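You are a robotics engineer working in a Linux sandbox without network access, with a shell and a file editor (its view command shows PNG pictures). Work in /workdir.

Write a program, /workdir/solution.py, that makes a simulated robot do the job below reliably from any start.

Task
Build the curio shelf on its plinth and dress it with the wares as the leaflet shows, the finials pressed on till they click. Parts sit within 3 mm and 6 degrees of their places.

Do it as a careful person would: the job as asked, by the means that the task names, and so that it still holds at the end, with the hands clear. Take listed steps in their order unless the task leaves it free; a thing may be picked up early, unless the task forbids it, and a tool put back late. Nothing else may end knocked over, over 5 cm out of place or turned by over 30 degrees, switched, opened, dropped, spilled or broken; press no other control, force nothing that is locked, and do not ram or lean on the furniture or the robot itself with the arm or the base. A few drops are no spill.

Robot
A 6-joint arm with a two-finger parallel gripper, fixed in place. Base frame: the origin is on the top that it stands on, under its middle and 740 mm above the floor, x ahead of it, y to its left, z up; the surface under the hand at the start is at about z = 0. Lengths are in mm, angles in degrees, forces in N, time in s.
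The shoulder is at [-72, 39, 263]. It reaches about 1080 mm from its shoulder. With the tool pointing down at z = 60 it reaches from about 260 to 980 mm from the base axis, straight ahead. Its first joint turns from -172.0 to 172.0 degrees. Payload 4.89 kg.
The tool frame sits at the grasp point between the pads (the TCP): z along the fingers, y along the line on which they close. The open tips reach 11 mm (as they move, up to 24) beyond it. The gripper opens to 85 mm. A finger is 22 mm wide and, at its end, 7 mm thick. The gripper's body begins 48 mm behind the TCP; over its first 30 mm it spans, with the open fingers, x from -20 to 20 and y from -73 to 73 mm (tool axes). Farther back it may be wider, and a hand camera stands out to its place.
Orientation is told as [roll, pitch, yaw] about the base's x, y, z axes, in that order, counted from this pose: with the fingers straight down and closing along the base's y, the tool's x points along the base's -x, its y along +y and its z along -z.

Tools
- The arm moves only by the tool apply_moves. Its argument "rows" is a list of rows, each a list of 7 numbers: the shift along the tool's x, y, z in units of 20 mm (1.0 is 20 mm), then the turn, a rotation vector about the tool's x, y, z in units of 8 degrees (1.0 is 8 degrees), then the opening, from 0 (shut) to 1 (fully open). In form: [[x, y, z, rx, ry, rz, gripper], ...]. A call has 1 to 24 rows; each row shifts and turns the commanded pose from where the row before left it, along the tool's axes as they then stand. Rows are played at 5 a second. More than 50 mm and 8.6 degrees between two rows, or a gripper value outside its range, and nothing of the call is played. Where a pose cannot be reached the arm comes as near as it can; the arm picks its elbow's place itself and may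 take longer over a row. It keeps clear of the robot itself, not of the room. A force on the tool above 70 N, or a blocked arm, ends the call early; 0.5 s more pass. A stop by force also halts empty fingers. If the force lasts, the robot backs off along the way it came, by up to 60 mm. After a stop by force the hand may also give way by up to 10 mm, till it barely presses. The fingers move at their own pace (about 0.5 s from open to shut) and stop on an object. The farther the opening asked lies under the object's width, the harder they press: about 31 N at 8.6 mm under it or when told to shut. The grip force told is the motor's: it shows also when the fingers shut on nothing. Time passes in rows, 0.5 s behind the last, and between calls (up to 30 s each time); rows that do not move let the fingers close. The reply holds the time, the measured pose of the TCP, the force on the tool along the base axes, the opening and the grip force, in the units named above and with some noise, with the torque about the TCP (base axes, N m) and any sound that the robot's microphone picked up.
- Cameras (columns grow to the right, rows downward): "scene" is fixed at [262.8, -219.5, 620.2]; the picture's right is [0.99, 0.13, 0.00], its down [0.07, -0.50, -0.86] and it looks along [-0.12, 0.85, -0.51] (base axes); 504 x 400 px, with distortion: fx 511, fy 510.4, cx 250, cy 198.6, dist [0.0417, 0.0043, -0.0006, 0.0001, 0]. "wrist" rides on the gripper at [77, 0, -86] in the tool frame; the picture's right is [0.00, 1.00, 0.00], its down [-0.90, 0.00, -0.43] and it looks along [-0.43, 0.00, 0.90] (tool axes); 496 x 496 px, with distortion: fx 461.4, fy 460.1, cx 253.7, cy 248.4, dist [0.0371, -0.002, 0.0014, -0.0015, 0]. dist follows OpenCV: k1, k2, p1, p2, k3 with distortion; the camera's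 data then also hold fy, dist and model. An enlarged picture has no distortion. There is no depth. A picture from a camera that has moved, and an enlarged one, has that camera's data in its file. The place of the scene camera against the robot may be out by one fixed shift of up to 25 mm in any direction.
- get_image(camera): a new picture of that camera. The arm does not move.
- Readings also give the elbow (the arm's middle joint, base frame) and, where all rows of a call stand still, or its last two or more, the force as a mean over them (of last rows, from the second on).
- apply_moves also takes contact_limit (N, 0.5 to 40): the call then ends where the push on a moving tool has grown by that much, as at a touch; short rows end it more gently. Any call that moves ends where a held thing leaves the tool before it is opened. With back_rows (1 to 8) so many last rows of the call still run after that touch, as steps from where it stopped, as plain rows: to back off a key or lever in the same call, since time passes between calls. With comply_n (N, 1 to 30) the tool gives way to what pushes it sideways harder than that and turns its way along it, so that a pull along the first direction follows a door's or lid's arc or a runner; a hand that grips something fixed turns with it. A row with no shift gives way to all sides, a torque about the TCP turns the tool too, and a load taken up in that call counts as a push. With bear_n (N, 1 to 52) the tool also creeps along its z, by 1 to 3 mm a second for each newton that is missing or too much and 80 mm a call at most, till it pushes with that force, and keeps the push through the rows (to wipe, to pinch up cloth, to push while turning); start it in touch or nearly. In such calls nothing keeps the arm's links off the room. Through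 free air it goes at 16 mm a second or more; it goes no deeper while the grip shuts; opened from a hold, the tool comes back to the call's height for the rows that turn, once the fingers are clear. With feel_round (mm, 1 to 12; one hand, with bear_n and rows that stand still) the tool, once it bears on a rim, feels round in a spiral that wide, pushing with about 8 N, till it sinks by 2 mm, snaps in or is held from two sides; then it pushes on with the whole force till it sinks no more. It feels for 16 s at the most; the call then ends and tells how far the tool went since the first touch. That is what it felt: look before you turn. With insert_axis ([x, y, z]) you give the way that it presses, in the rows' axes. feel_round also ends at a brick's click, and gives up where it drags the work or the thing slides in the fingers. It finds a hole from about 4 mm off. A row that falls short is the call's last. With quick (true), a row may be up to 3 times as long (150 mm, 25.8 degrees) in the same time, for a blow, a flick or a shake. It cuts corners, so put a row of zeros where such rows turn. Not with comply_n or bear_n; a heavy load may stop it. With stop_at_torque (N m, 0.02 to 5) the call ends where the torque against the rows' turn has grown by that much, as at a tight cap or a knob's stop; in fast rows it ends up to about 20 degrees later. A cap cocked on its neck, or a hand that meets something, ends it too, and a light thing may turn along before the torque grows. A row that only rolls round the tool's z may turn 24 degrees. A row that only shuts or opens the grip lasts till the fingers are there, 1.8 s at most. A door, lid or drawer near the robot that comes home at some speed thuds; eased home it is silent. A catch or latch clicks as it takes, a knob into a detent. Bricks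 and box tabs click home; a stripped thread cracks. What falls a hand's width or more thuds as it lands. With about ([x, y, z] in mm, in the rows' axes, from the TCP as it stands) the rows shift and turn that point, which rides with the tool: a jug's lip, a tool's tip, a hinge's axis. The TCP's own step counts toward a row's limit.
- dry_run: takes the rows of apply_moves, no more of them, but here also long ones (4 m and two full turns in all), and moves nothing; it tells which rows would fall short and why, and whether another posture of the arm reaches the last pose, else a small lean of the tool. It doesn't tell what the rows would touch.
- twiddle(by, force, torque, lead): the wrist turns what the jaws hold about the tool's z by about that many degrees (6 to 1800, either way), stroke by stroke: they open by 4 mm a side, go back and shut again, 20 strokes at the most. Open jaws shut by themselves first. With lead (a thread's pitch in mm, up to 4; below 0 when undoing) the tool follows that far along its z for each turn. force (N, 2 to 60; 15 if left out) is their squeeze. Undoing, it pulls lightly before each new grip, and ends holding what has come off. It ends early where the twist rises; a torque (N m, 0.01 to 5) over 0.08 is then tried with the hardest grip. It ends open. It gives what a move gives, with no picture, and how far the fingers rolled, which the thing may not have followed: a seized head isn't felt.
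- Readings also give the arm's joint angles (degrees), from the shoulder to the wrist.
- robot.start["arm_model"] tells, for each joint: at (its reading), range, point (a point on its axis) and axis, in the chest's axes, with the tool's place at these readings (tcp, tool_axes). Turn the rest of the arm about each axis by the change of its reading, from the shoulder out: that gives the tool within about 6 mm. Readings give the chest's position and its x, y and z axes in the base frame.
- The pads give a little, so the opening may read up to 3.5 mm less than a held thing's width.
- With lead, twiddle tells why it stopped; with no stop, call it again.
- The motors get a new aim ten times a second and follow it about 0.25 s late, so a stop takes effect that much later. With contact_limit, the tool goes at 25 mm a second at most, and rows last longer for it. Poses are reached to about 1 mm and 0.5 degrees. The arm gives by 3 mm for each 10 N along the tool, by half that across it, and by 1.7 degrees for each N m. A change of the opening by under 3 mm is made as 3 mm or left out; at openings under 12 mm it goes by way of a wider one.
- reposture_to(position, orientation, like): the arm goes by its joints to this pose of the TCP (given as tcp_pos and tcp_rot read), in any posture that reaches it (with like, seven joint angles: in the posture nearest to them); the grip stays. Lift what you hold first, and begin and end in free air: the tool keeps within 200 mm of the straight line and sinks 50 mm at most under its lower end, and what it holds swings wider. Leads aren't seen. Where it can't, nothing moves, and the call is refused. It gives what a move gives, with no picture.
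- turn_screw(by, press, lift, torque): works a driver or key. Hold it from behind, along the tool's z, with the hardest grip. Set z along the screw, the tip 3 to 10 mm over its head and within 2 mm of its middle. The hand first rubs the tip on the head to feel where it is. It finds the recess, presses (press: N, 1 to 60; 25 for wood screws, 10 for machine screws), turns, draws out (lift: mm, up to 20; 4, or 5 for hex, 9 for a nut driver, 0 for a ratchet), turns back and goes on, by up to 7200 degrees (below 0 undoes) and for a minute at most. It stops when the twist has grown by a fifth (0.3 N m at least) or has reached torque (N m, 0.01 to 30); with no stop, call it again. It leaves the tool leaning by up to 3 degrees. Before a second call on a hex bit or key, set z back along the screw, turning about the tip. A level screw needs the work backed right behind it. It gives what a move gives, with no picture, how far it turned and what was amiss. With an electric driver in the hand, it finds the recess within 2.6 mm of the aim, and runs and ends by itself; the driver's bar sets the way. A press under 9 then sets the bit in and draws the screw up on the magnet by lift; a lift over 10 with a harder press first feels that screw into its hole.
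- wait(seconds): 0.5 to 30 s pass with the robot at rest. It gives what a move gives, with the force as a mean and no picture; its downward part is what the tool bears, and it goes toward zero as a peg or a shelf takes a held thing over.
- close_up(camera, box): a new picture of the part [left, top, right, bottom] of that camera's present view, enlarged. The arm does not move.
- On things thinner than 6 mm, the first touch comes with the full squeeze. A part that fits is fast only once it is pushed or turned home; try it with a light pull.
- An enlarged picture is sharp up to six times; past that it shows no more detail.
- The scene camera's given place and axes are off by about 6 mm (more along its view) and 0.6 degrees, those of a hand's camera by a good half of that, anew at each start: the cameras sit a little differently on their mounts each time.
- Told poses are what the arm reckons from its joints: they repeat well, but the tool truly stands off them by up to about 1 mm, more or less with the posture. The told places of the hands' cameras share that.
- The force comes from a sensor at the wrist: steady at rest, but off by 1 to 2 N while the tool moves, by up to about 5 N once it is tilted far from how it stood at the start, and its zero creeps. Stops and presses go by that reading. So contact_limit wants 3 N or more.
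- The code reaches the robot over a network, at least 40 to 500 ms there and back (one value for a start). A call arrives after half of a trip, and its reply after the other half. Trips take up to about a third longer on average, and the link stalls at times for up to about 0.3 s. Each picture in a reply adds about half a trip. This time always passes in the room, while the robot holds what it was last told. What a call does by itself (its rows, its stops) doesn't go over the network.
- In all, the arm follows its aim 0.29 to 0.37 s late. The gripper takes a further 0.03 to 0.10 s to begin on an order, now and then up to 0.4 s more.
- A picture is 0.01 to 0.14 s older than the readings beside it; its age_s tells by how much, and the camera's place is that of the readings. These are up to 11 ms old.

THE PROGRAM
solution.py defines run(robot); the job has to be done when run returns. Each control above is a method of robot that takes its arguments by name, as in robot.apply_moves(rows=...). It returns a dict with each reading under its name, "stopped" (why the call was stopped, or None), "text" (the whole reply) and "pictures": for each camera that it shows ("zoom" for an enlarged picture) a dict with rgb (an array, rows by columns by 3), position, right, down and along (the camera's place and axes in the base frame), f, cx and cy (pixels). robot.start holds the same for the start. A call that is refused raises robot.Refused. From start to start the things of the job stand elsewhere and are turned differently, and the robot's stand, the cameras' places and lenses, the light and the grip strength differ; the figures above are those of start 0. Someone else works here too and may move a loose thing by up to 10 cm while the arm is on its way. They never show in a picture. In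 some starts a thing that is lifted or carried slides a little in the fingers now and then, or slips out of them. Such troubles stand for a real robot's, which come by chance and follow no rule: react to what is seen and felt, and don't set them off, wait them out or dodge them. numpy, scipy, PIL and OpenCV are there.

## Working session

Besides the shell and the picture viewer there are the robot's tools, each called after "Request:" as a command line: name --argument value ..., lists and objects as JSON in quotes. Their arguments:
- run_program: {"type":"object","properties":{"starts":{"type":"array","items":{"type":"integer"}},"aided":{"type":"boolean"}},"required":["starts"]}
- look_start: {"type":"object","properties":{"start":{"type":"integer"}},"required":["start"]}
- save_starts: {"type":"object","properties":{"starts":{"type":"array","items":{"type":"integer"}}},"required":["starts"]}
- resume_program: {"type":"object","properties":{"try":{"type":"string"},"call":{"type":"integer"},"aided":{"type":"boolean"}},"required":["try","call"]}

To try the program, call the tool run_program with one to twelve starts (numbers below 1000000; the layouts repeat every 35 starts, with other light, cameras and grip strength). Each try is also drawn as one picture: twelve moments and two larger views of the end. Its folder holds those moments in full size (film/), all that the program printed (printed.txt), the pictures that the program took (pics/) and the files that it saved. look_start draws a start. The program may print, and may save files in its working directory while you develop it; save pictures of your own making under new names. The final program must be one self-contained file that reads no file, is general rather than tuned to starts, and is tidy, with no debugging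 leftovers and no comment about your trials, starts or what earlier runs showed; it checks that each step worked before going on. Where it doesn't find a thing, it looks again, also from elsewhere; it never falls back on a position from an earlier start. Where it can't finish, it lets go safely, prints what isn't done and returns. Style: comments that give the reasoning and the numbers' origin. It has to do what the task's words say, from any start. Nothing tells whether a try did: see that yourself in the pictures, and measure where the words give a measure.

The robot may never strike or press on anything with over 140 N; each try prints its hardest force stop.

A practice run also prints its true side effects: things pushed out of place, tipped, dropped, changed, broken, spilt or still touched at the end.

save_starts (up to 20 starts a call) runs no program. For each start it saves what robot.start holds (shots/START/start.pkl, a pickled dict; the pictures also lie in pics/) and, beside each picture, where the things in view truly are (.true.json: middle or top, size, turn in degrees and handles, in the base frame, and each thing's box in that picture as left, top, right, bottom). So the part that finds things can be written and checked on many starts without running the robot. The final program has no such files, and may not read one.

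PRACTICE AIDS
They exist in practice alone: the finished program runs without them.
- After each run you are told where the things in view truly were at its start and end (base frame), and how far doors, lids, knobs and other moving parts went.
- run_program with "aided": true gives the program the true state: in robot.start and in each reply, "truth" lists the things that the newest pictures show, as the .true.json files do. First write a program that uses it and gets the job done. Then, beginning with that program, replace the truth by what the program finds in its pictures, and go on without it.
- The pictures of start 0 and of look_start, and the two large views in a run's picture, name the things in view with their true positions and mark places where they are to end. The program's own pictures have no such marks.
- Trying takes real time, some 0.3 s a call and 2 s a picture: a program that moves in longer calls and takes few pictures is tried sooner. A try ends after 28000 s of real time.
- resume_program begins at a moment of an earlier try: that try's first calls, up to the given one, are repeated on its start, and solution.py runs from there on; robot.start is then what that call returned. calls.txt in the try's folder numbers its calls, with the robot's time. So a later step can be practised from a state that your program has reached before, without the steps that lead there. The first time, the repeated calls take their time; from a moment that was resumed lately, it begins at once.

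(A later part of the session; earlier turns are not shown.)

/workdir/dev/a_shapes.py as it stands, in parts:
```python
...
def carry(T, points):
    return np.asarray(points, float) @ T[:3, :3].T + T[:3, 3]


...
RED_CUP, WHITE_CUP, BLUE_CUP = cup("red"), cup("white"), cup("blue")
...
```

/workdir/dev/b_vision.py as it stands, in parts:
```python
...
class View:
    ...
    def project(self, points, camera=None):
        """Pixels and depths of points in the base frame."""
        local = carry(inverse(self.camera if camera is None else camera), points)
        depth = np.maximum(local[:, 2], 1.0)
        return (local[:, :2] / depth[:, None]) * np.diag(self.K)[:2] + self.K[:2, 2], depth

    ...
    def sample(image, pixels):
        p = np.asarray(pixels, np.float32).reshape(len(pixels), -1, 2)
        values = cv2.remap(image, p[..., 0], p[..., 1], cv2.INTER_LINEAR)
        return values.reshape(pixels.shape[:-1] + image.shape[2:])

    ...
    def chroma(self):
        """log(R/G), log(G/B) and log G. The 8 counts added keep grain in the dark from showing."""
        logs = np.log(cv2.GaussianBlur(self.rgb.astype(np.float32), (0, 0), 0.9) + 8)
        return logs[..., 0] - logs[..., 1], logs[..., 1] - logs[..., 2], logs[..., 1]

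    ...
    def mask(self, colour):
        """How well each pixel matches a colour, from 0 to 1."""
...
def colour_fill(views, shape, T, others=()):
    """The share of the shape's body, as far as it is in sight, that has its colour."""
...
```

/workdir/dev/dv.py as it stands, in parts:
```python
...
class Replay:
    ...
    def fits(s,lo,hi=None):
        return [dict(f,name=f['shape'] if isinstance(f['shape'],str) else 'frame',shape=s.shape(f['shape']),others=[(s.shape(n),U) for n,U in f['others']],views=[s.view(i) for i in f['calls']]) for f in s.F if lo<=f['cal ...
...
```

View /workdir/v/a.png

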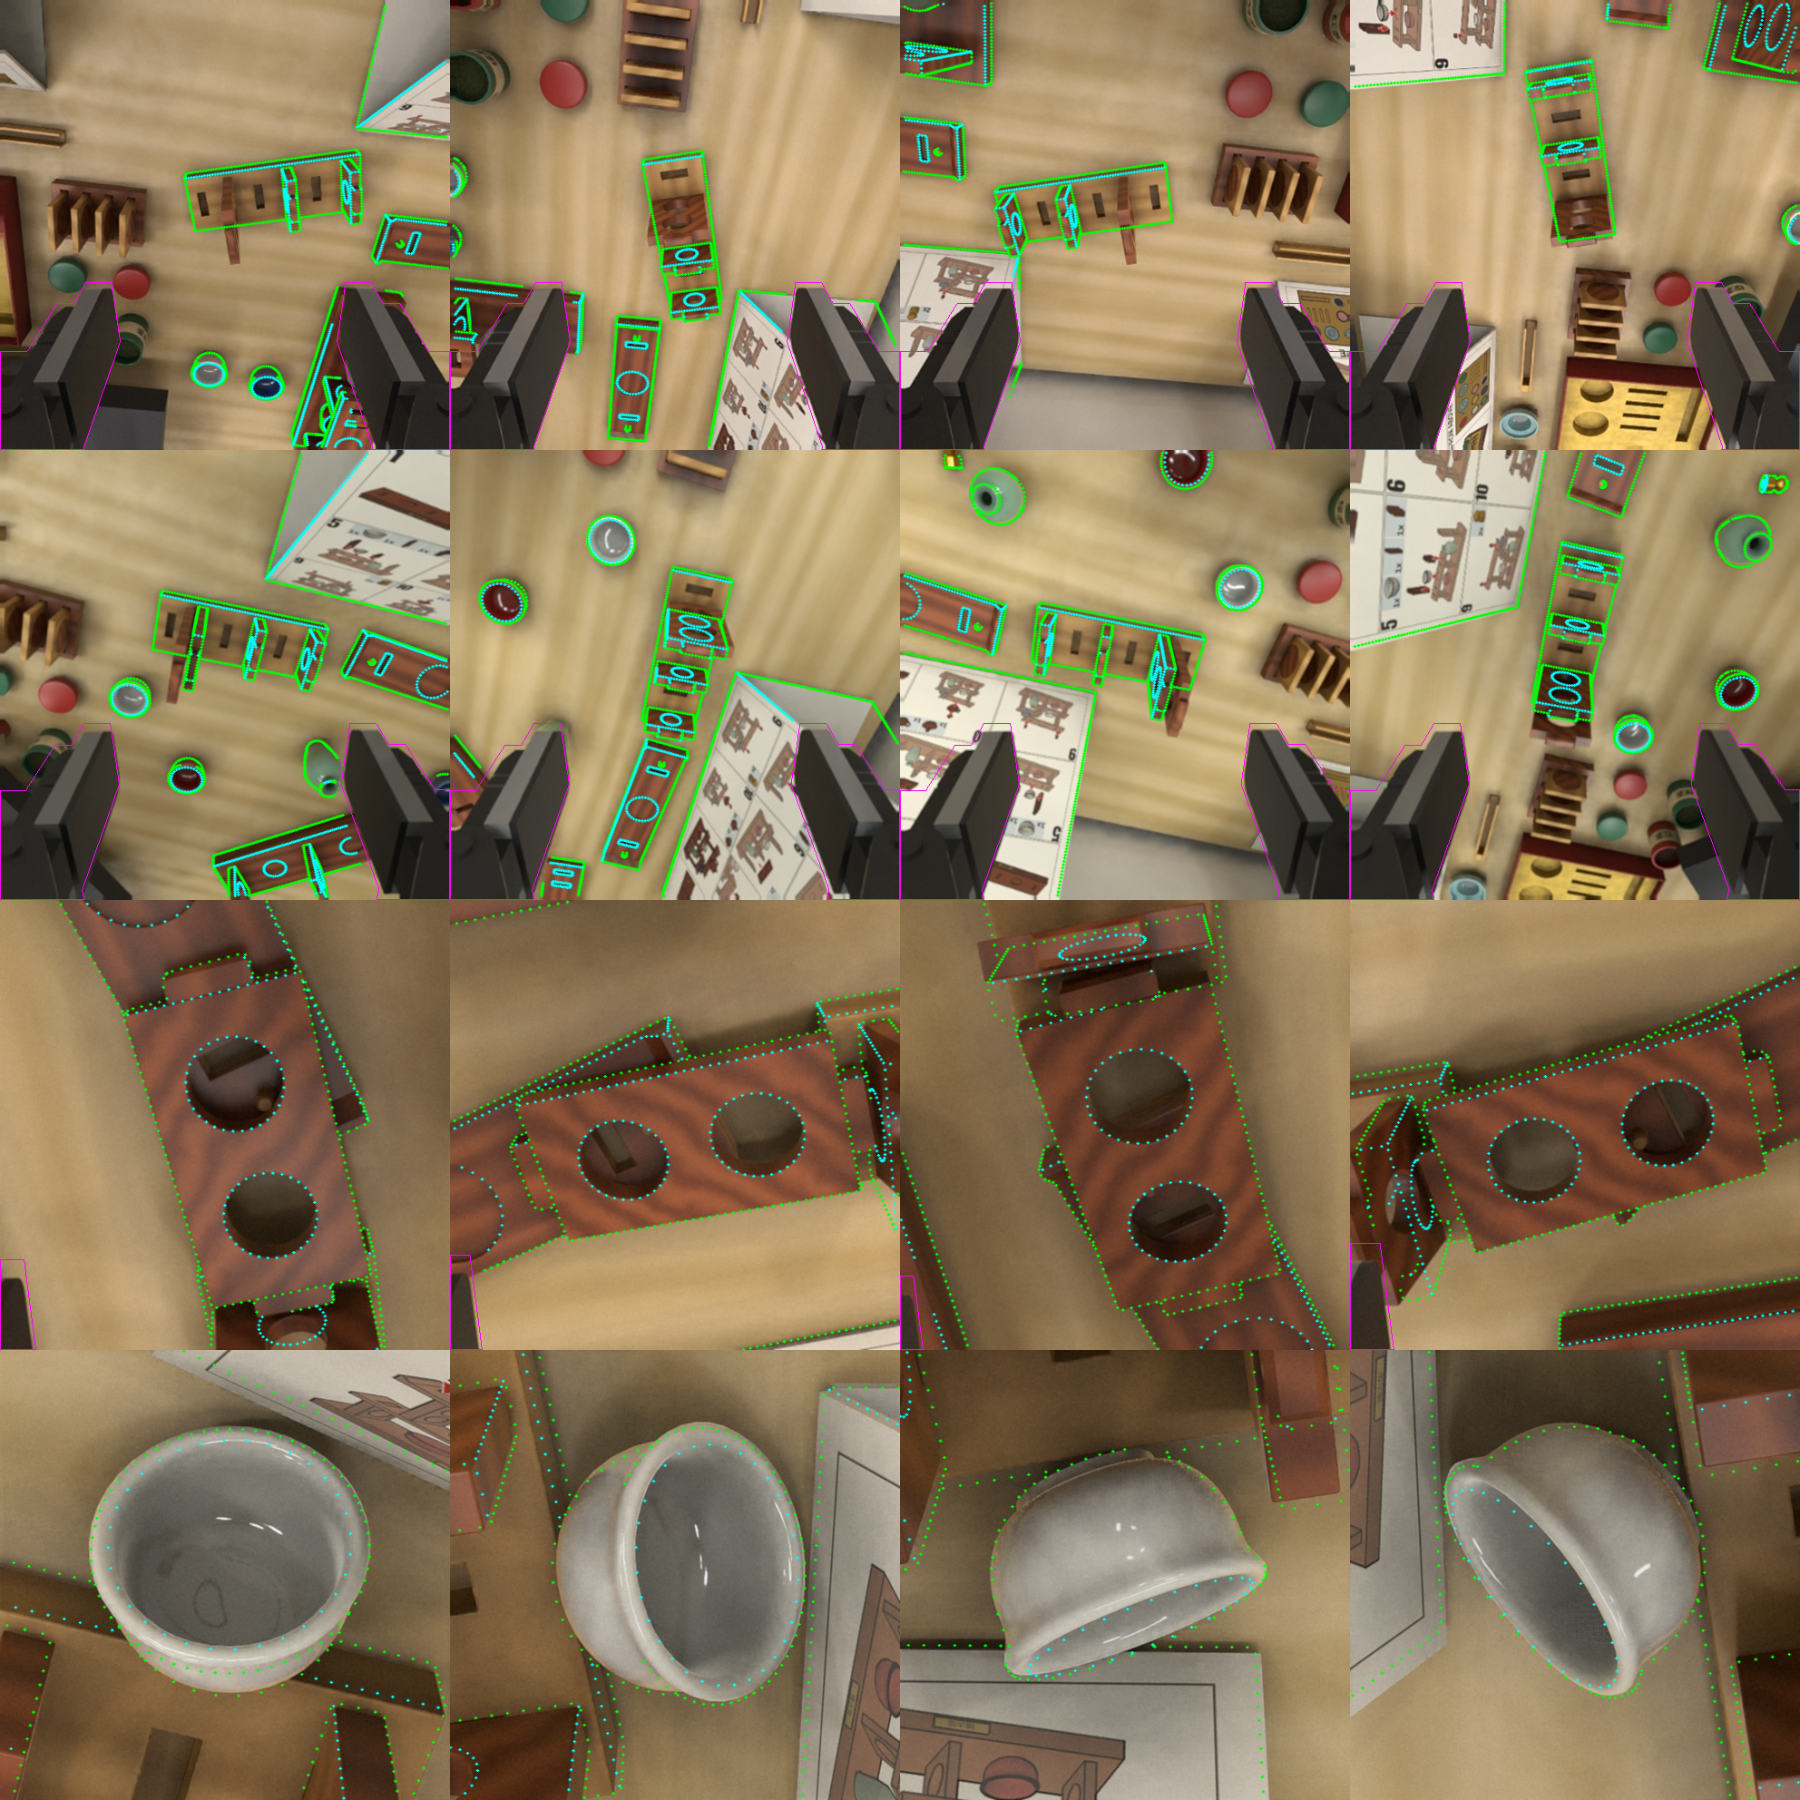

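```bash
cd /workdir/dev; cat t40.py; cat t30.py; OMP_NUM_THREADS=1 python3 t40.py 040_start22 "tallest upright"; OMP_NUM_THREADS=1 python3 t40.py 040_start17 "white cup"
```

```text
from dv import *
j=job_at(sys.argv[1],0); part=[p for p in j.parts if p.name==sys.argv[2]][0]
def tm(n,f):
    t=time.time(); r=f(); print(n,r,'%.1fs'%(time.time()-t),flush=True); return r
with j.imagining(j.ahead_of(part)): tm('later',lambda:j.best_room(part,part.pose))
tm('now',lambda:j.best_room(part,part.pose))
tm('aside',lambda:bool(j.move_aside(part,part.pose)))
tm('slide',lambda:bool(j.best_slide(part)))
b=tm('blockers',lambda:j.blockers(part))
for o in b: print(o.name); tm('aside',lambda:bool(j.move_aside(o,o.pose))); print(j.free_spots(o))
from dv import *
import sys,collections
j=job_at(sys.argv[1],int(sys.argv[2])); part=[p for p in j.parts if p.name==sys.argv[3]][0]
print(part.pose[:3,3],heading(part.pose[:3,0]),'leaflet',j.leaflet.pose[:3,3],heading(j.leaflet.pose[:3,0]),'outline',j.outline.round().tolist())
names=[p.name for p in [j.plinth,j.rack,j.leaflet]+j.parts if p.pose is not None and p is not part]+['stand']+['wall']*(len(j.fixed)-1)+['clutter']*3
obs=j.obstacles(part); rows=[]
for g in grips(part.shape,part.pose):
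    tool=part.pose@g.hold
    poses=[tool,*line(tool,drawn_back(tool,part.shape,part.pose),25),raised(tool,30)]
    if any(arm_at(T)[1]<0 for T in poses): rows.append((-999,'reach',lean_of(tool),g)); continue
    r=[hand_clearance(poses,g.gap,[o]) for o in obs]; k=int(np.argmin(r))
    rows.append((r[k],names[k],lean_of(tool),g))
print(collections.Counter(r[1] for r in rows))
for r in sorted(rows,key=lambda r:-r[0])[:12]: print('%.1f'%r[0],r[1],'lean %.0f'%r[2],r[3].hold[:3,3],np.degrees(posture(part.pose@r[3].hold)[3:]).round(), 'tablez %.1f'%carry(part.pose@r[3].hold,hand_skin(r[3].gap))[:,2].min())
later 5 0.1s
now 5 0.1s
aside True 0.3s
slide False 0.0s
blockers (<dv.Part object at 0x7f169665bb60>,) 0.3s
blue cup
aside True 2.7s
[array([ 567.41, -236.93,    0.  ]), array([ 566.76, -155.22,    0.  ]), array([ 504.35, -288.89,    0.  ]), array([ 480.71, -128.86,    0.  ]), array([439.49,  19.69,   0.  ])]
later 5 0.2s
now 5 0.1s
aside True 3.2s
slide False 0.0s
blockers (<dv.Part object at 0x7f2252f73950>,) 0.2s
vase
aside True 1.3s
[array([ 554.91, -189.65,    0.  ]), array([ 549.94, -271.21,    0.  ]), array([ 171.31, -363.33,    0.  ]), array([ 480.85, -128.4 ,    0.  ])]
```

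```bash
cd /workdir/dev; sed -i 's/job_at(sys.argv\[1\],0)/job_at(sys.argv[1],int(sys.argv[3]) if len(sys.argv)>3 else -1)/' t40.py; export OMP_NUM_THREADS=1; python3 t40.py 040_start22 "tallest upright"; python3 t30.py 040_start22 -1 "tallest upright" | cut -c1-200; python3 t40.py 040_start17 "white cup"; python3 t30.py 040_start17 -1 "white cup"| cut -c1-200
```

```text
later 5 0.8s
now 5 0.7s
aside False 0.9s
slide False 0.0s
blockers (<dv.Part object at 0x7f8024118590>,) 0.9s
top board
aside False 0.1s
[]
[ 386.59 -555.08   16.09] -74.99197850885179 leaflet [ 500.09 -597.59    0.02] -88.4292281915442 outline [[-110.0, 100.0], [-110.0, -1035.0], [690.0, -1035.0], [690.0, 100.0]]
Counter({'tall upright': 151, 'top board': 147, 'rack': 107, 'upper short upright': 58, 'reach': 58, 'lower short upright': 5})
9.6 rack lean 36 [14.92  0.   88.31] [  35.   82. -167.] tablez 20.4
9.0 rack lean 52 [11.95  0.   84.53] [51. 80.  9.] tablez 17.7
9.0 top board lean 1 [17.18  0.   14.74] [ 0. 91. 16.] tablez 18.8
8.9 top board lean 1 [17.18  0.   14.74] [   0.   91. -164.] tablez 18.8
8.9 rack lean 45 [13.38  0.   86.08] [44. 81. 11.] tablez 18.8
8.7 rack lean 36 [14.92  0.   88.31] [35. 82. 13.] tablez 20.4
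8.7 upper short upright lean 24 [16.4  0.  91.6] [  23.   85. -165.] tablez 22.6
8.6 upper short upright lean 24 [16.4  0.  91.6] [23. 85. 15.] tablez 22.6
8.2 top board lean 12 [16.44  0.   18.27] [-11.  95.  17.] tablez 16.5
8.2 top board lean 12 [16.44  0.   18.27] [ -11.   95. -163.] tablez 16.5
7.8 rack lean 24 [16.4  0.  91.6] [23. 85. 15.] tablez 20.5
7.8 rack lean 36 [14.92  0.   88.31] [  35.   82. -167.] tablez 18.6
later 0 0.3s
now 0 0.2s
aside False 0.7s
slide False 0.0s
blockers () 1.4s
[ 454.95 -402.56   11.69] 114.71804420260997 leaflet [ 495.17 -580.44    0.01] -89.80957386438689 outline [[-115.0, -1025.0], [680.0, -1025.0], [680.0, 90.0], [-115.0, 90.0]]
Counter({'lower short upright': 12, 'leaflet': 12, 'tall upright': 12, 'rack': 4, 'reach': 2, 'wall': 2})
-3.5 rack lean 12 [-0.1   1.56 20.74] [  2. 102. -79.] tablez 3.3
-3.5 rack lean 12 [-0.1   1.56 20.74] [  2. 102. 101.] tablez 3.3
-4.1 lower short upright lean 12 [-0.13  2.13 19.95] [ -0.  78. -90.] tablez 5.0
-4.1 lower short upright lean 12 [-0.13  2.13 19.95] [-0. 78. 90.] tablez 5.0
-4.1 lower short upright lean 12 [-0.13  2.13 19.95] [-0. 78. 90.] tablez 3.3
-4.2 lower short upright lean 12 [-0.13  2.13 19.95] [ -0.  78. -90.] tablez 3.3
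-4.3 lower short upright lean 24 [-0.16  2.56 19.75] [ 2. 66. 84.] tablez 2.6
-4.3 rack lean 12 [-0.1   1.56 20.74] [  2. 102. -79.] tablez 5.0
-4.3 rack lean 12 [-0.1   1.56 20.74] [  2. 102. 101.] tablez 5.0
-4.4 lower short upright lean 0 [-0.12  1.88 20.37] [ -0.  90. -84.] tablez 5.2
-4.7 lower short upright lean 24 [-0.16  2.56 19.75] [  2.  66. -96.] tablez 4.2
-4.8 lower short upright lean 24 [-0.16  2.56 19.75] [ 2. 66. 84.] tablez 4.2
```

```bash
cd /workdir/dev; cat > t47.py <<'E'
from dv import *
import glob
ims=[]; rows=[]
for run in ['040_start17','033_start14','033_start12','033_start9','033_start8','033_start11','033_start15','032_start10','032_start3']:
    R=Replay(run)
    F=[f for f in R.F if f['shape']=='WHITE_CUP']; calls=sorted({f['call'] for f in F}); out=[]
    for c in calls[:14]:
        f=R.fits(c); f=[x for x in f if x['name']=='WHITE_CUP'][0]; v=f['views'][0]
        if len(f['views'])>1: continue
        px=v.project(carry(f['T'],WHITE_CUP.core))[0]; ok=v.sample(v.usable,px)>.99
        if ok.sum()<20: continue
        red,yel,light=v.chroma(); red=red-v.optics.table[0]+.14; yel=yel-v.optics.table[1]+.27
        sure=v.mask('table')>.9; b=light-(np.median(light[sure]) if sure.sum()>3000 else np.log(160))
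        r,y,bb=(v.sample(a,px)[ok] for a in (red,yel,b)); fill=colour_fill([v],WHITE_CUP,f['T'],f['others'])
        out.append((fill,c,np.percentile(r,[10,50,90]),np.percentile(y,[10,50,90]),np.percentile(bb,[10,50,90]),v))
    out.sort(key=lambda o:o[0])
    for o in out[:2]: print(run,'%.2f'%o[0],*o[1:5])
    if out: ims.append(cv2.resize(out[0][5].rgb[...,::-1],(300,300)))
cv2.imwrite('../v/a.png',np.hstack(ims[:5]))
E
OMP_NUM_THREADS=1 python3 t47.py
```

```text
040_start17 0.29 409 [0.01 0.03 0.07] [0.03 0.05 0.09] [-1.09 -0.88 -0.2 ]
040_start17 0.53 411 [0.01 0.03 0.06] [0.01 0.05 0.09] [-0.97 -0.67 -0.11]
033_start14 0.50 293 [0.   0.06 0.12] [0.03 0.11 0.21] [-0.35 -0.14  0.05]
033_start14 0.50 319 [0.   0.06 0.12] [0.03 0.1  0.21] [-0.35 -0.13  0.07]
033_start12 0.45 338 [0.01 0.03 0.08] [0.03 0.05 0.08] [-1.06 -0.74 -0.09]
033_start12 0.48 336 [0.01 0.03 0.08] [0.03 0.05 0.09] [-1.02 -0.72 -0.08]
033_start9 0.71 356 [0.   0.01 0.03] [0.02 0.03 0.05] [-0.91 -0.63 -0.3 ]
033_start9 0.82 354 [0.   0.01 0.02] [0.02 0.03 0.05] [-0.82 -0.56 -0.29]
033_start8 0.93 316 [0.01 0.02 0.03] [0.02 0.03 0.05] [-0.7  -0.48 -0.12]
033_start8 0.95 314 [0.01 0.02 0.03] [0.02 0.03 0.05] [-0.66 -0.47 -0.08]
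033_start11 0.51 360 [0.02 0.03 0.08] [0.04 0.05 0.07] [-1.06 -0.69 -0.01]
033_start11 0.52 358 [0.02 0.03 0.08] [0.04 0.05 0.07] [-1.02 -0.69  0.01]
033_start15 0.90 307 [0.   0.01 0.02] [0.02 0.03 0.05] [-0.73 -0.54 -0.18]
033_start15 0.95 305 [0.   0.01 0.02] [0.02 0.03 0.04] [-0.67 -0.52 -0.21]
032_start10 0.68 341 [0.01 0.02 0.05] [0.03 0.05 0.06] [-0.89 -0.66  0.12]
032_start10 0.68 339 [0.01 0.02 0.05] [0.03 0.05 0.06] [-0.9  -0.64  0.11]
032_start3 0.30 309 [0.02 0.03 0.09] [0.03 0.04 0.07] [-1.32 -0.94 -0.21]
032_start3 0.30 307 [0.01 0.03 0.08] [0.02 0.04 0.06] [-1.23 -0.9  -0.17]
```

View /workdir/v/a.png

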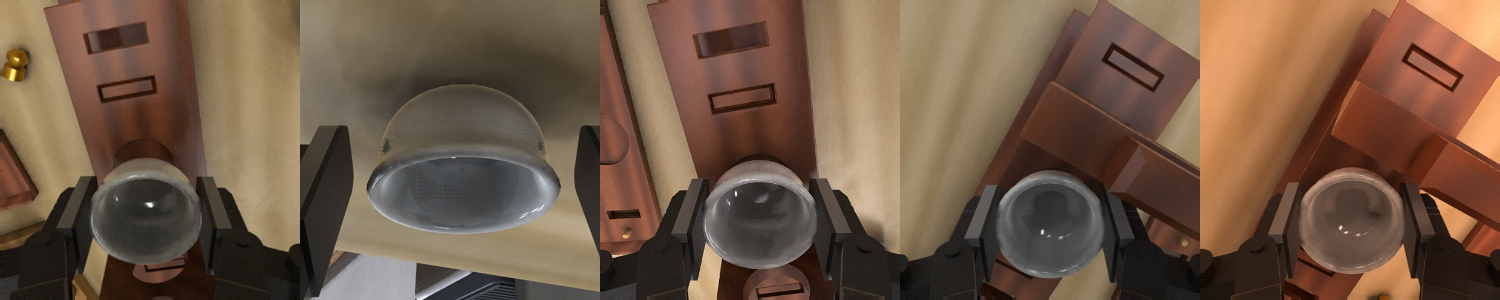

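```bash
cd /workdir/dev; wc -l *.py | tail -70; cat build.sh; cat a_shapes.py
```

```text
    15 m2.py
     9 m3.py
    27 m4.py
    14 mont.py
    14 moved.py
    17 multi.py
     9 ov.py
    19 ov2.py
    10 ov3.py
     7 refit.py
     4 resume.py
    54 shapefit.py
    17 slides.py
    14 t1.py
    32 t10.py
     9 t11.py
    18 t12.py
     4 t13.py
    26 t14.py
    12 t15.py
    23 t16.py
     6 t2.py
     6 t20.py
    22 t21.py
    24 t22.py
    11 t23.py
    14 t24.py
    22 t25.py
     4 t26.py
    13 t27.py
    27 t28.py
    18 t29.py
    15 t3.py
    14 t30.py
    21 t31.py
     8 t32.py
    24 t33.py
     9 t34.py
    12 t35.py
    19 t36.py
    10 t37.py
     7 t38.py
     6 t39.py
    14 t4.py
    10 t40.py
     8 t41.py
    17 t42.py
    21 t43.py
     9 t44.py
     9 t45.py
     8 t46.py
    19 t47.py
    10 t5.py
    14 t6.py
     8 t7.py
    17 t8.py
    18 t9.py
    23 top.py
    34 util.py
    60 wrap.py
    15 x1.py
    20 x2.py
    16 x3.py
    16 x4.py
    17 x5.py
    11 x6.py
    19 x7.py
    37 x8.py
    22 xdrop.py
  3703 total
#!/bin/bash
# build.sh file... : dev build with the logging wrapper
cd /workdir/dev; cat a_shapes.py b_vision.py c_arm.py "$@" wrap.py > ../solution.py; python3 -m py_compile ../solution.py
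"""Builds the curio shelf on its plinth and dresses it, in the order of the leaflet.

The hand camera finds every part by fitting a model of its edges to pictures: on the table, in
the fingers and in its place. Lengths are in mm, angles in degrees, forces in N.
"""
import contextlib
import functools
import itertools
from collections import namedtuple

import cv2
import numpy as np
from numpy.linalg import inv as inverse
from scipy.linalg import eigh
from scipy.ndimage import distance_transform_edt
from scipy.spatial import ConvexHull
from scipy.spatial.distance import cdist
from scipy.spatial.transform import Rotation

# ------------------------------------------------------------------------------------------------
# Poses (4 x 4 matrices)
# ------------------------------------------------------------------------------------------------

X, Y, Z = np.eye(3)


def unit(v):
    return v / np.maximum(np.linalg.norm(v, axis=-1, keepdims=True), 1e-9)


def cross(u, v):
    """As np.cross for two single vectors, and many times as fast."""
    return np.array([u[1] * v[2] - u[2] * v[1], u[2] * v[0] - u[0] * v[2], u[0] * v[1] - u[1] * v[0]])


def pose(position=(0, 0, 0), axes=np.eye(3)):
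    T = np.eye(4)
    T[:3, :3], T[:3, 3] = axes, position
    return T


def shift(x, y, z):
    return pose((x, y, z))


def turn(axis, degrees=1.0):
    """A turn about the origin by the rotation vector axis * degrees."""
    return pose(axes=cv2.Rodrigues(np.radians(np.asarray(axis, float) * degrees))[0])


def carry(T, points):
    return np.asarray(points, float) @ T[:3, :3].T + T[:3, 3]


def turn_vector(T):
    return Rotation.from_matrix(T[:3, :3]).as_rotvec(degrees=True)


def nudged(T, change):
    """T shifted by change[:3] and turned by change[3:], both along its own axes."""
    return T @ shift(*change[:3]) @ turn(change[3:])


def difference(A, B):
    """The change with which nudged(A, change) is B."""
    D = inverse(A) @ B
    return np.r_[D[:3, 3], turn_vector(D)]


def heading(v):
    return np.degrees(np.arctan2(v[1], v[0]))


def flat(T, z=0.0):
    """T set level, at height z."""
    return shift(T[0, 3], T[1, 3], z) @ turn(Z, heading(T[:3, 0]))


def angle_between(u, v):
    return np.degrees(np.arccos(np.clip(unit(u) @ unit(v), -1, 1)))


def apart(A, B):
    return np.linalg.norm(A[:3, 3] - B[:3, 3])


# ------------------------------------------------------------------------------------------------
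# Shapes of the parts (sizes measured in close pictures of the kit)
# ------------------------------------------------------------------------------------------------

SMOOTH, CREASE, RIM = 0, 1, 2       # an edge shows only in outline / always / as the rim of a hole


def block(xs, ys, zs):
    return np.array(list(itertools.product(xs, ys, zs)), float)


def ring(radius, z, count=32):
    a = np.arange(count) * 2 * np.pi / count
    return np.column_stack([radius * np.cos(a), radius * np.sin(a), np.full(count, float(z))])


def turned(*profile):
    """A convex solid of revolution about z, from (radius, z) pairs."""
    return np.vstack([ring(r, z) for r, z in profile])


def tube(*stations):
    """A chain of convex pieces along (x, z, radius) stations in the plane y = 0."""
    S = np.array(stations, float)
    along = unit(np.gradient(S[:, :2], axis=0))
    rings = [np.array([x, 0, z]) + ring(r, 0, 12)[:, :2] @ np.array([[-dz, 0, dx], [0, 1, 0]])
             for (x, z, r), (dx, dz) in zip(S, along)]
    return [np.vstack(pair) for pair in zip(rings, rings[1:])]


def surface_points(solid, spacing):
    """Points all over a convex solid's faces, about spacing mm apart."""
    points = [solid]
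    for a, b, c in solid[ConvexHull(solid).simplices]:
        count = int(max(map(np.linalg.norm, (b - a, c - a, c - b))) * 1.5 / spacing) + 2
        s, t = np.mgrid[0:1:count * 1j, 0:1:count * 1j].reshape(2, -1, 1)
        points.append((a + s * (b - a) + t * (c - a))[(s + t)[:, 0] < 1.001])
    points = np.vstack(points)
    return points[np.unique((points / spacing).round(), axis=0, return_index=True)[1]]


class Shape:
    """A union of convex solids, with the rims of its holes given as (polygon, face normal).

    It keeps points along all edges, about 3 mm apart, which are what is fitted to pictures.
    """

    def __init__(self, colour, solids, rims=()):
        self.colour, self.solids, self.rims = colour, solids, list(rims)
        self.round = all(np.allclose(s.mean(0)[:2], 0) and len(s) % 32 == 0 for s in solids)
        hulls = [ConvexHull(s) for s in solids]
        self.planes = [np.unique(h.equations.round(5), axis=0) for h in hulls]
        self.corners = np.vstack(solids)
        self.low, self.high = self.corners.min(0), self.corners.max(0)
        self.middle = (self.low + self.high) / 2
        self.radius = np.linalg.norm(self.corners - self.middle, axis=1).max()

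        rows = []
        for index, hull in enumerate(hulls):
            own = np.vstack([self._edge_points(*edge) for edge in self._hull_edges(hull)])
            others = self.planes[:index] + self.planes[index + 1:]
            rows.append(own[self.depth(own[:, :3], others) < -0.05])    # seams are no edges
        for polygon, normal in self.rims:
            for a, b in zip(polygon, np.roll(polygon, -1, axis=0)):
                away = unit((a + b) / 2 - polygon.mean(0))
                rows.append(self._edge_points(a, b, normal, normal, away, RIM))
        rows = np.vstack(rows)
        self.point, self.step, self.face1, self.face2, self.inward = np.split(rows[:, :15], 5, 1)
        self.kind = rows[:, 15].astype(int)

        # Points well inside, for colour checks.
        inside = np.random.default_rng(0).uniform(self.low, self.high, (4000, 3))
        self.core = inside[self.depth(inside) > 1.5][:150]

    def skin(self):
        return np.vstack([surface_points(solid, 8) for solid in self.solids])

    @staticmethod
    def _hull_edges(hull):
        for i, (corners, neighbours) in enumerate(zip(hull.simplices, hull.neighbors)):
            for opposite, j in enumerate(neighbours):
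                n1, n2 = hull.equations[i, :3], hull.equations[j, :3]
                if i < j and n1 @ n2 < 0.9999:
                    a, b = hull.points[np.delete(corners, opposite)]
                    # Faces under 55 degrees apart (chamfers) are shaded too much alike to show.
                    yield a, b, n1, n2, -unit(n1 + n2), CREASE if n1 @ n2 < 0.57 else SMOOTH

    @staticmethod
    def _edge_points(a, b, face1, face2, inward, kind):
        count = max(1, round(np.linalg.norm(b - a) / 3))
        points = a + (np.arange(count)[:, None] + 0.5) / count * (b - a)
        rest = np.r_[(b - a) / count, face1, face2, inward, kind]
        return np.column_stack([points, np.tile(rest, (count, 1))])

    def depth(self, points, planes=None):
        """How far points lie inside the shape; negative outside."""
        depth = np.full(len(points), -np.inf)
        for p in self.planes if planes is None else planes:
            depth = np.maximum(depth, -(p[:, :3] @ points.T + p[:, 3:]).max(0))
        return depth

    def edges_towards(self, eye):
        """Indices of the edge points that show from the eye, and a flag for each on the outline."""
        to_eye = unit(eye - self.point)
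        facing1, facing2 = (to_eye * self.face1).sum(1), (to_eye * self.face2).sum(1)
        outline = (facing1 > 0) != (facing2 > 0)
        inner = (self.kind != SMOOTH) & (np.minimum(facing1, facing2) > 0.04)
        index = np.flatnonzero(outline | inner)
        return index[~self.hides(self.point[index], eye, -0.2)], outline

    def hides(self, points, eye, grow):
        """Which points the shape, grown by so many mm, hides from the eye."""
        hidden = np.zeros(len(points), bool)
        rays = eye - points
        t = np.clip(((self.middle - points) * rays).sum(1) / (rays ** 2).sum(1), 0, 1)
        near = np.linalg.norm(points + t[:, None] * rays - self.middle, axis=1) < self.radius + 5
        if near.any():
            for p in self.planes:
                height = points[near] @ p[:, :3].T + p[:, 3] - grow
                rate = rays[near] @ p[:, :3].T
                t = -height / np.where(np.abs(rate) < 1e-9, 1e-9, rate)
                enters = np.where(rate < -1e-9, t, 0).max(1)
                leaves = np.where(rate >= -1e-9, t, 1).min(1)
                hidden[near] |= np.maximum(enters, 0) < np.minimum(leaves, 1)
        return hidden


def joined(pieces):
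    """One wooden shape from (shape, pose) pairs."""
    return Shape("wood", [carry(T, solid) for shape, T in pieces for solid in shape.solids],
                 [(carry(T, rim), T[:3, :3] @ normal)
                  for shape, T in pieces for rim, normal in shape.rims])


def slot(x, z, normal=Z):
    """The rim of an 8.8 x 28.8 mm slot: 0.4 mm of play round a tenon."""
    corners = [(-4.4, -14.4), (4.4, -14.4), (4.4, 14.4), (-4.4, 14.4)]
    return np.array([(x + dx, y, z) for dx, y in corners]), normal


def recess(x, z, radius):
    return ring(radius, z) + x * X, Z


def upright(height, windows, radius):
    """Origin in the middle of the lower shoulder; a chamfered 9 mm tenon at either end."""
    def tenon(shoulder, way):
        return np.vstack([block((-4, 4), (-14, 14), (shoulder, shoulder + 7.5 * way)),
                          block((-2.5, 2.5), (-12.5, 12.5), (shoulder + 9 * way,))])
    rims = [(ring(radius, 0)[:, [2, 0, 1]] + (5 * side, 0, z), side * X)
            for z in windows for side in (-1, 1)]
    body = block((-5, 5), (-29, 29), (0, height))
    return Shape("wood", [body, tenon(0, -1), tenon(height, 1)], rims)


def board(length, slots, recess_x, recess_radius=17, extras=()):
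    """Origin in the middle of the underside."""
    rims = [slot(x, 10) for x in slots] + [slot(x, 0, -Z) for x in slots]
    body = block((-length / 2, length / 2), (-29, 29), (0, 10))
    return Shape("wood", [body, *extras], rims + [recess(recess_x, 10, recess_radius)])


def cup(colour):
    bowl = turned((13, 0), (17.5, 4), (20.5, 9), (22, 15), (22.4, 24))
    lip = turned((22.4, 23.5), (24, 25.8), (23.6, 27.3), (22.5, 28))
    return Shape(colour, [bowl, lip], [(ring(20.8, 28), Z)])


PIN_X = 90              # the top board's pins for the finials
PIN_HEIGHT = 8
RECESS_DEPTH = 2.5
LID_SEAT = 40.5           # the lid's foot above the teapot's
PLINTH = Shape("wood", [block((-145, 145), (-42, 42), (1.3, 22))],
               [slot(x, 22) for x in (-120, 0, 120)] + [recess(x, 22, 17) for x in (-60, 62)])
NAME_PLATE = block(np.arange(-18, 19, 4), (-42,), (8, 11, 14))      # on the front, at -y
SHORT, MEDIUM = upright(40, [20], 12), upright(60, [30], 18.5)
TALL, TALLEST = upright(90, [25, 65], 16), upright(110, [30.7, 79.3], 16.2)
LONG_BOARD = board(180, (-72, -44, 48, 72), 4)
SHORT_BOARD = board(130, (-49, -21, 47), 15)
TOP_BOARD = board(224, (-72, 72), 0, 22.5, [solid * (side, 1, 1) for side in (-1, 1) for solid in (
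    np.vstack([block((102.5, 112), (-29, 29), (10,)), block((109, 112), (-29, 29), (18,))]),
    turned((3, 10), (3, 9 + PIN_HEIGHT), (2, 10 + PIN_HEIGHT)) + PIN_X * X)])
RED_CUP, WHITE_CUP, BLUE_CUP = cup("red"), cup("white"), cup("blue")
VASE = Shape("celadon", [
    turned((13.2, 0), (20.2, 25), (24, 48.4), (21.6, 56), (18.2, 63), (9.3, 68)),
    turned((8.7, 66), (8.7, 76.5)), turned((8.7, 76.5), (11.8, 81))])
TEAPOT = Shape("wood", [
    turned((19.8, 0), (26.3, 6), (30.7, 15), (31.9, 23), (30.7, 32), (27, 41), (21.6, 46.5)),
    *tube((-26.6, 38.7, 5.5), (-36, 43, 4.8), (-43.7, 41.3, 4.3), (-47.7, 33.6, 4),
          (-46.6, 24.2, 3.9), (-40.6, 16.5, 4), (-30.2, 13.1, 5.2)),
    *tube((26.4, 26.8, 13.7), (27.9, 33.3, 11.5), (31.7, 41.4, 7), (35.6, 47.5, 3.6))],
    [(ring(15, 46.5), Z), (ring(17.7, 48.6), Z)])
LID = Shape("wood", [
    turned((13.6, 0), (13.6, 6)), turned((16.7, 6), (17.2, 7.5), (16.7, 9.2), (10, 12), (3, 14)),
    turned((2.7, 14), (4.4, 18), (4.9, 21), (4.2, 25), (1.5, 27))])
FINIAL = Shape("brass", [
    turned((7.5, 0), (7.5, 9), (4.8, 11.7)),
    turned((4.8, 11.7), (7.3, 15.8), (7.5, 18), (4.1, 22), (1, 23))],
    [(ring(3.2, 0), -Z)])
LEAFLET = Shape("print", [np.vstack([block((-210, 210), (0, 183), (0,)),      # it leans back
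                                     block((-210, 210), (143,), (270,))])])
LEAFLET_FOOT = Shape("print", [block((-210, 210), (0, 40), (0, 4))])

# The rack holds the uprights 32 mm apart, in this order, with their shoulders 18 mm up.
RACK_ORDER = (TALLEST, TALL, MEDIUM, SHORT, MEDIUM, SHORT)
RACK_PLACES = [shift(32 * i - 80, 0, 18) for i in range(6)]
RACK = Shape("wood", [block((-96, 96), (-33, 33), (0, 18))])
FULL_RACK = joined(list(zip(RACK_ORDER, RACK_PLACES)))



BOARDS = (LONG_BOARD, SHORT_BOARD, TOP_BOARD)
UPRIGHTS = (SHORT, MEDIUM, TALL, TALLEST)
CUPS = (RED_CUP, WHITE_CUP, BLUE_CUP)


def resting(shape, axis, degrees):
    """The pose of a shape that is tipped over so far and lies on the table, its middle at the origin."""
    T = turn(axis, degrees) @ shift(*-shape.middle)
    return shift(0, 0, -carry(T, shape.corners)[:, 2].min()) @ T


def tilts(shape):
    """The tilt at which a fallen part comes to lie, and one from which it rolls upright by itself.

    Both follow from its outline and its middle of weight.
    """
    return ((90, 0) if shape in (*UPRIGHTS, FINIAL) else (81, 0) if shape is VASE
            else (128, 45) if shape is LID else (180, 76))


def levelled(shape, T):
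    """T set quite level, and down on the table, if it is so within the errors of measuring."""
    axis = max(T[:3, :3].T[2 if shape.round else 0:], key=lambda v: abs(v[2]))
    axis, middle = axis * np.sign(axis[2]), pose(carry(T, shape.middle))
    if angle_between(axis, Z) < np.degrees(1.5 / shape.radius):
        T = middle @ turn(unit(cross(axis, Z)), angle_between(axis, Z)) @ inverse(middle) @ T
    height = carry(T, shape.corners)[:, 2].min()
    return shift(0, 0, -height) @ T if height < 2 else T


def usual_rest(shape):
    """How a part is laid out with the kit."""
    return resting(shape, Y, 90) if shape is FINIAL else np.eye(4)


def tilt_of(shape, T):
    """The axis, in the shape's frame, about which it is tipped over at pose T, and the angle."""
    axis = cross(T[2, :3], Z)
    if not shape.round or np.linalg.norm(axis) < 0.05:
        axis = Y if axis[1] >= 0 else -Y
    return unit(axis), angle_between(T[2, :3], Z)


def right_way_up(shape, T):
    """An upright is the same either way up: the end that lies higher counts as its top."""
    middle = pose(shape.middle)
    return T @ middle @ turn(Y, 180) @ inverse(middle) if shape in UPRIGHTS and T[2, 2] < 0 else T


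def is_upright(T):
    return T[2, 2] > 0.95


def is_spun(shape, T):
    """Whether the shape at pose T looks the same however it is turned about the vertical."""
    return shape.round and abs(T[2, 2]) > 0.95


def like_poses(shape, T):
    """The poses in which the shape looks just as it does at T."""
    step = 20 if shape.round else 180 if shape in UPRIGHTS or shape is TOP_BOARD else 360
    return [T @ turn(Z, yaw) for yaw in range(0, 360, step)]


def nearest_like(shape, T, near):
    """Of the poses in which the shape looks as it does at T, the one turned least from near."""
    if shape.round:
        axis = unit(cross(near[:3, 2], T[:3, 2]))
        return pose(T[:3, 3], (turn(axis, angle_between(near[:3, 2], T[:3, 2])) @ near)[:3, :3])
    return min(like_poses(shape, T), key=lambda U: np.linalg.norm(difference(near, U)[3:]))
```

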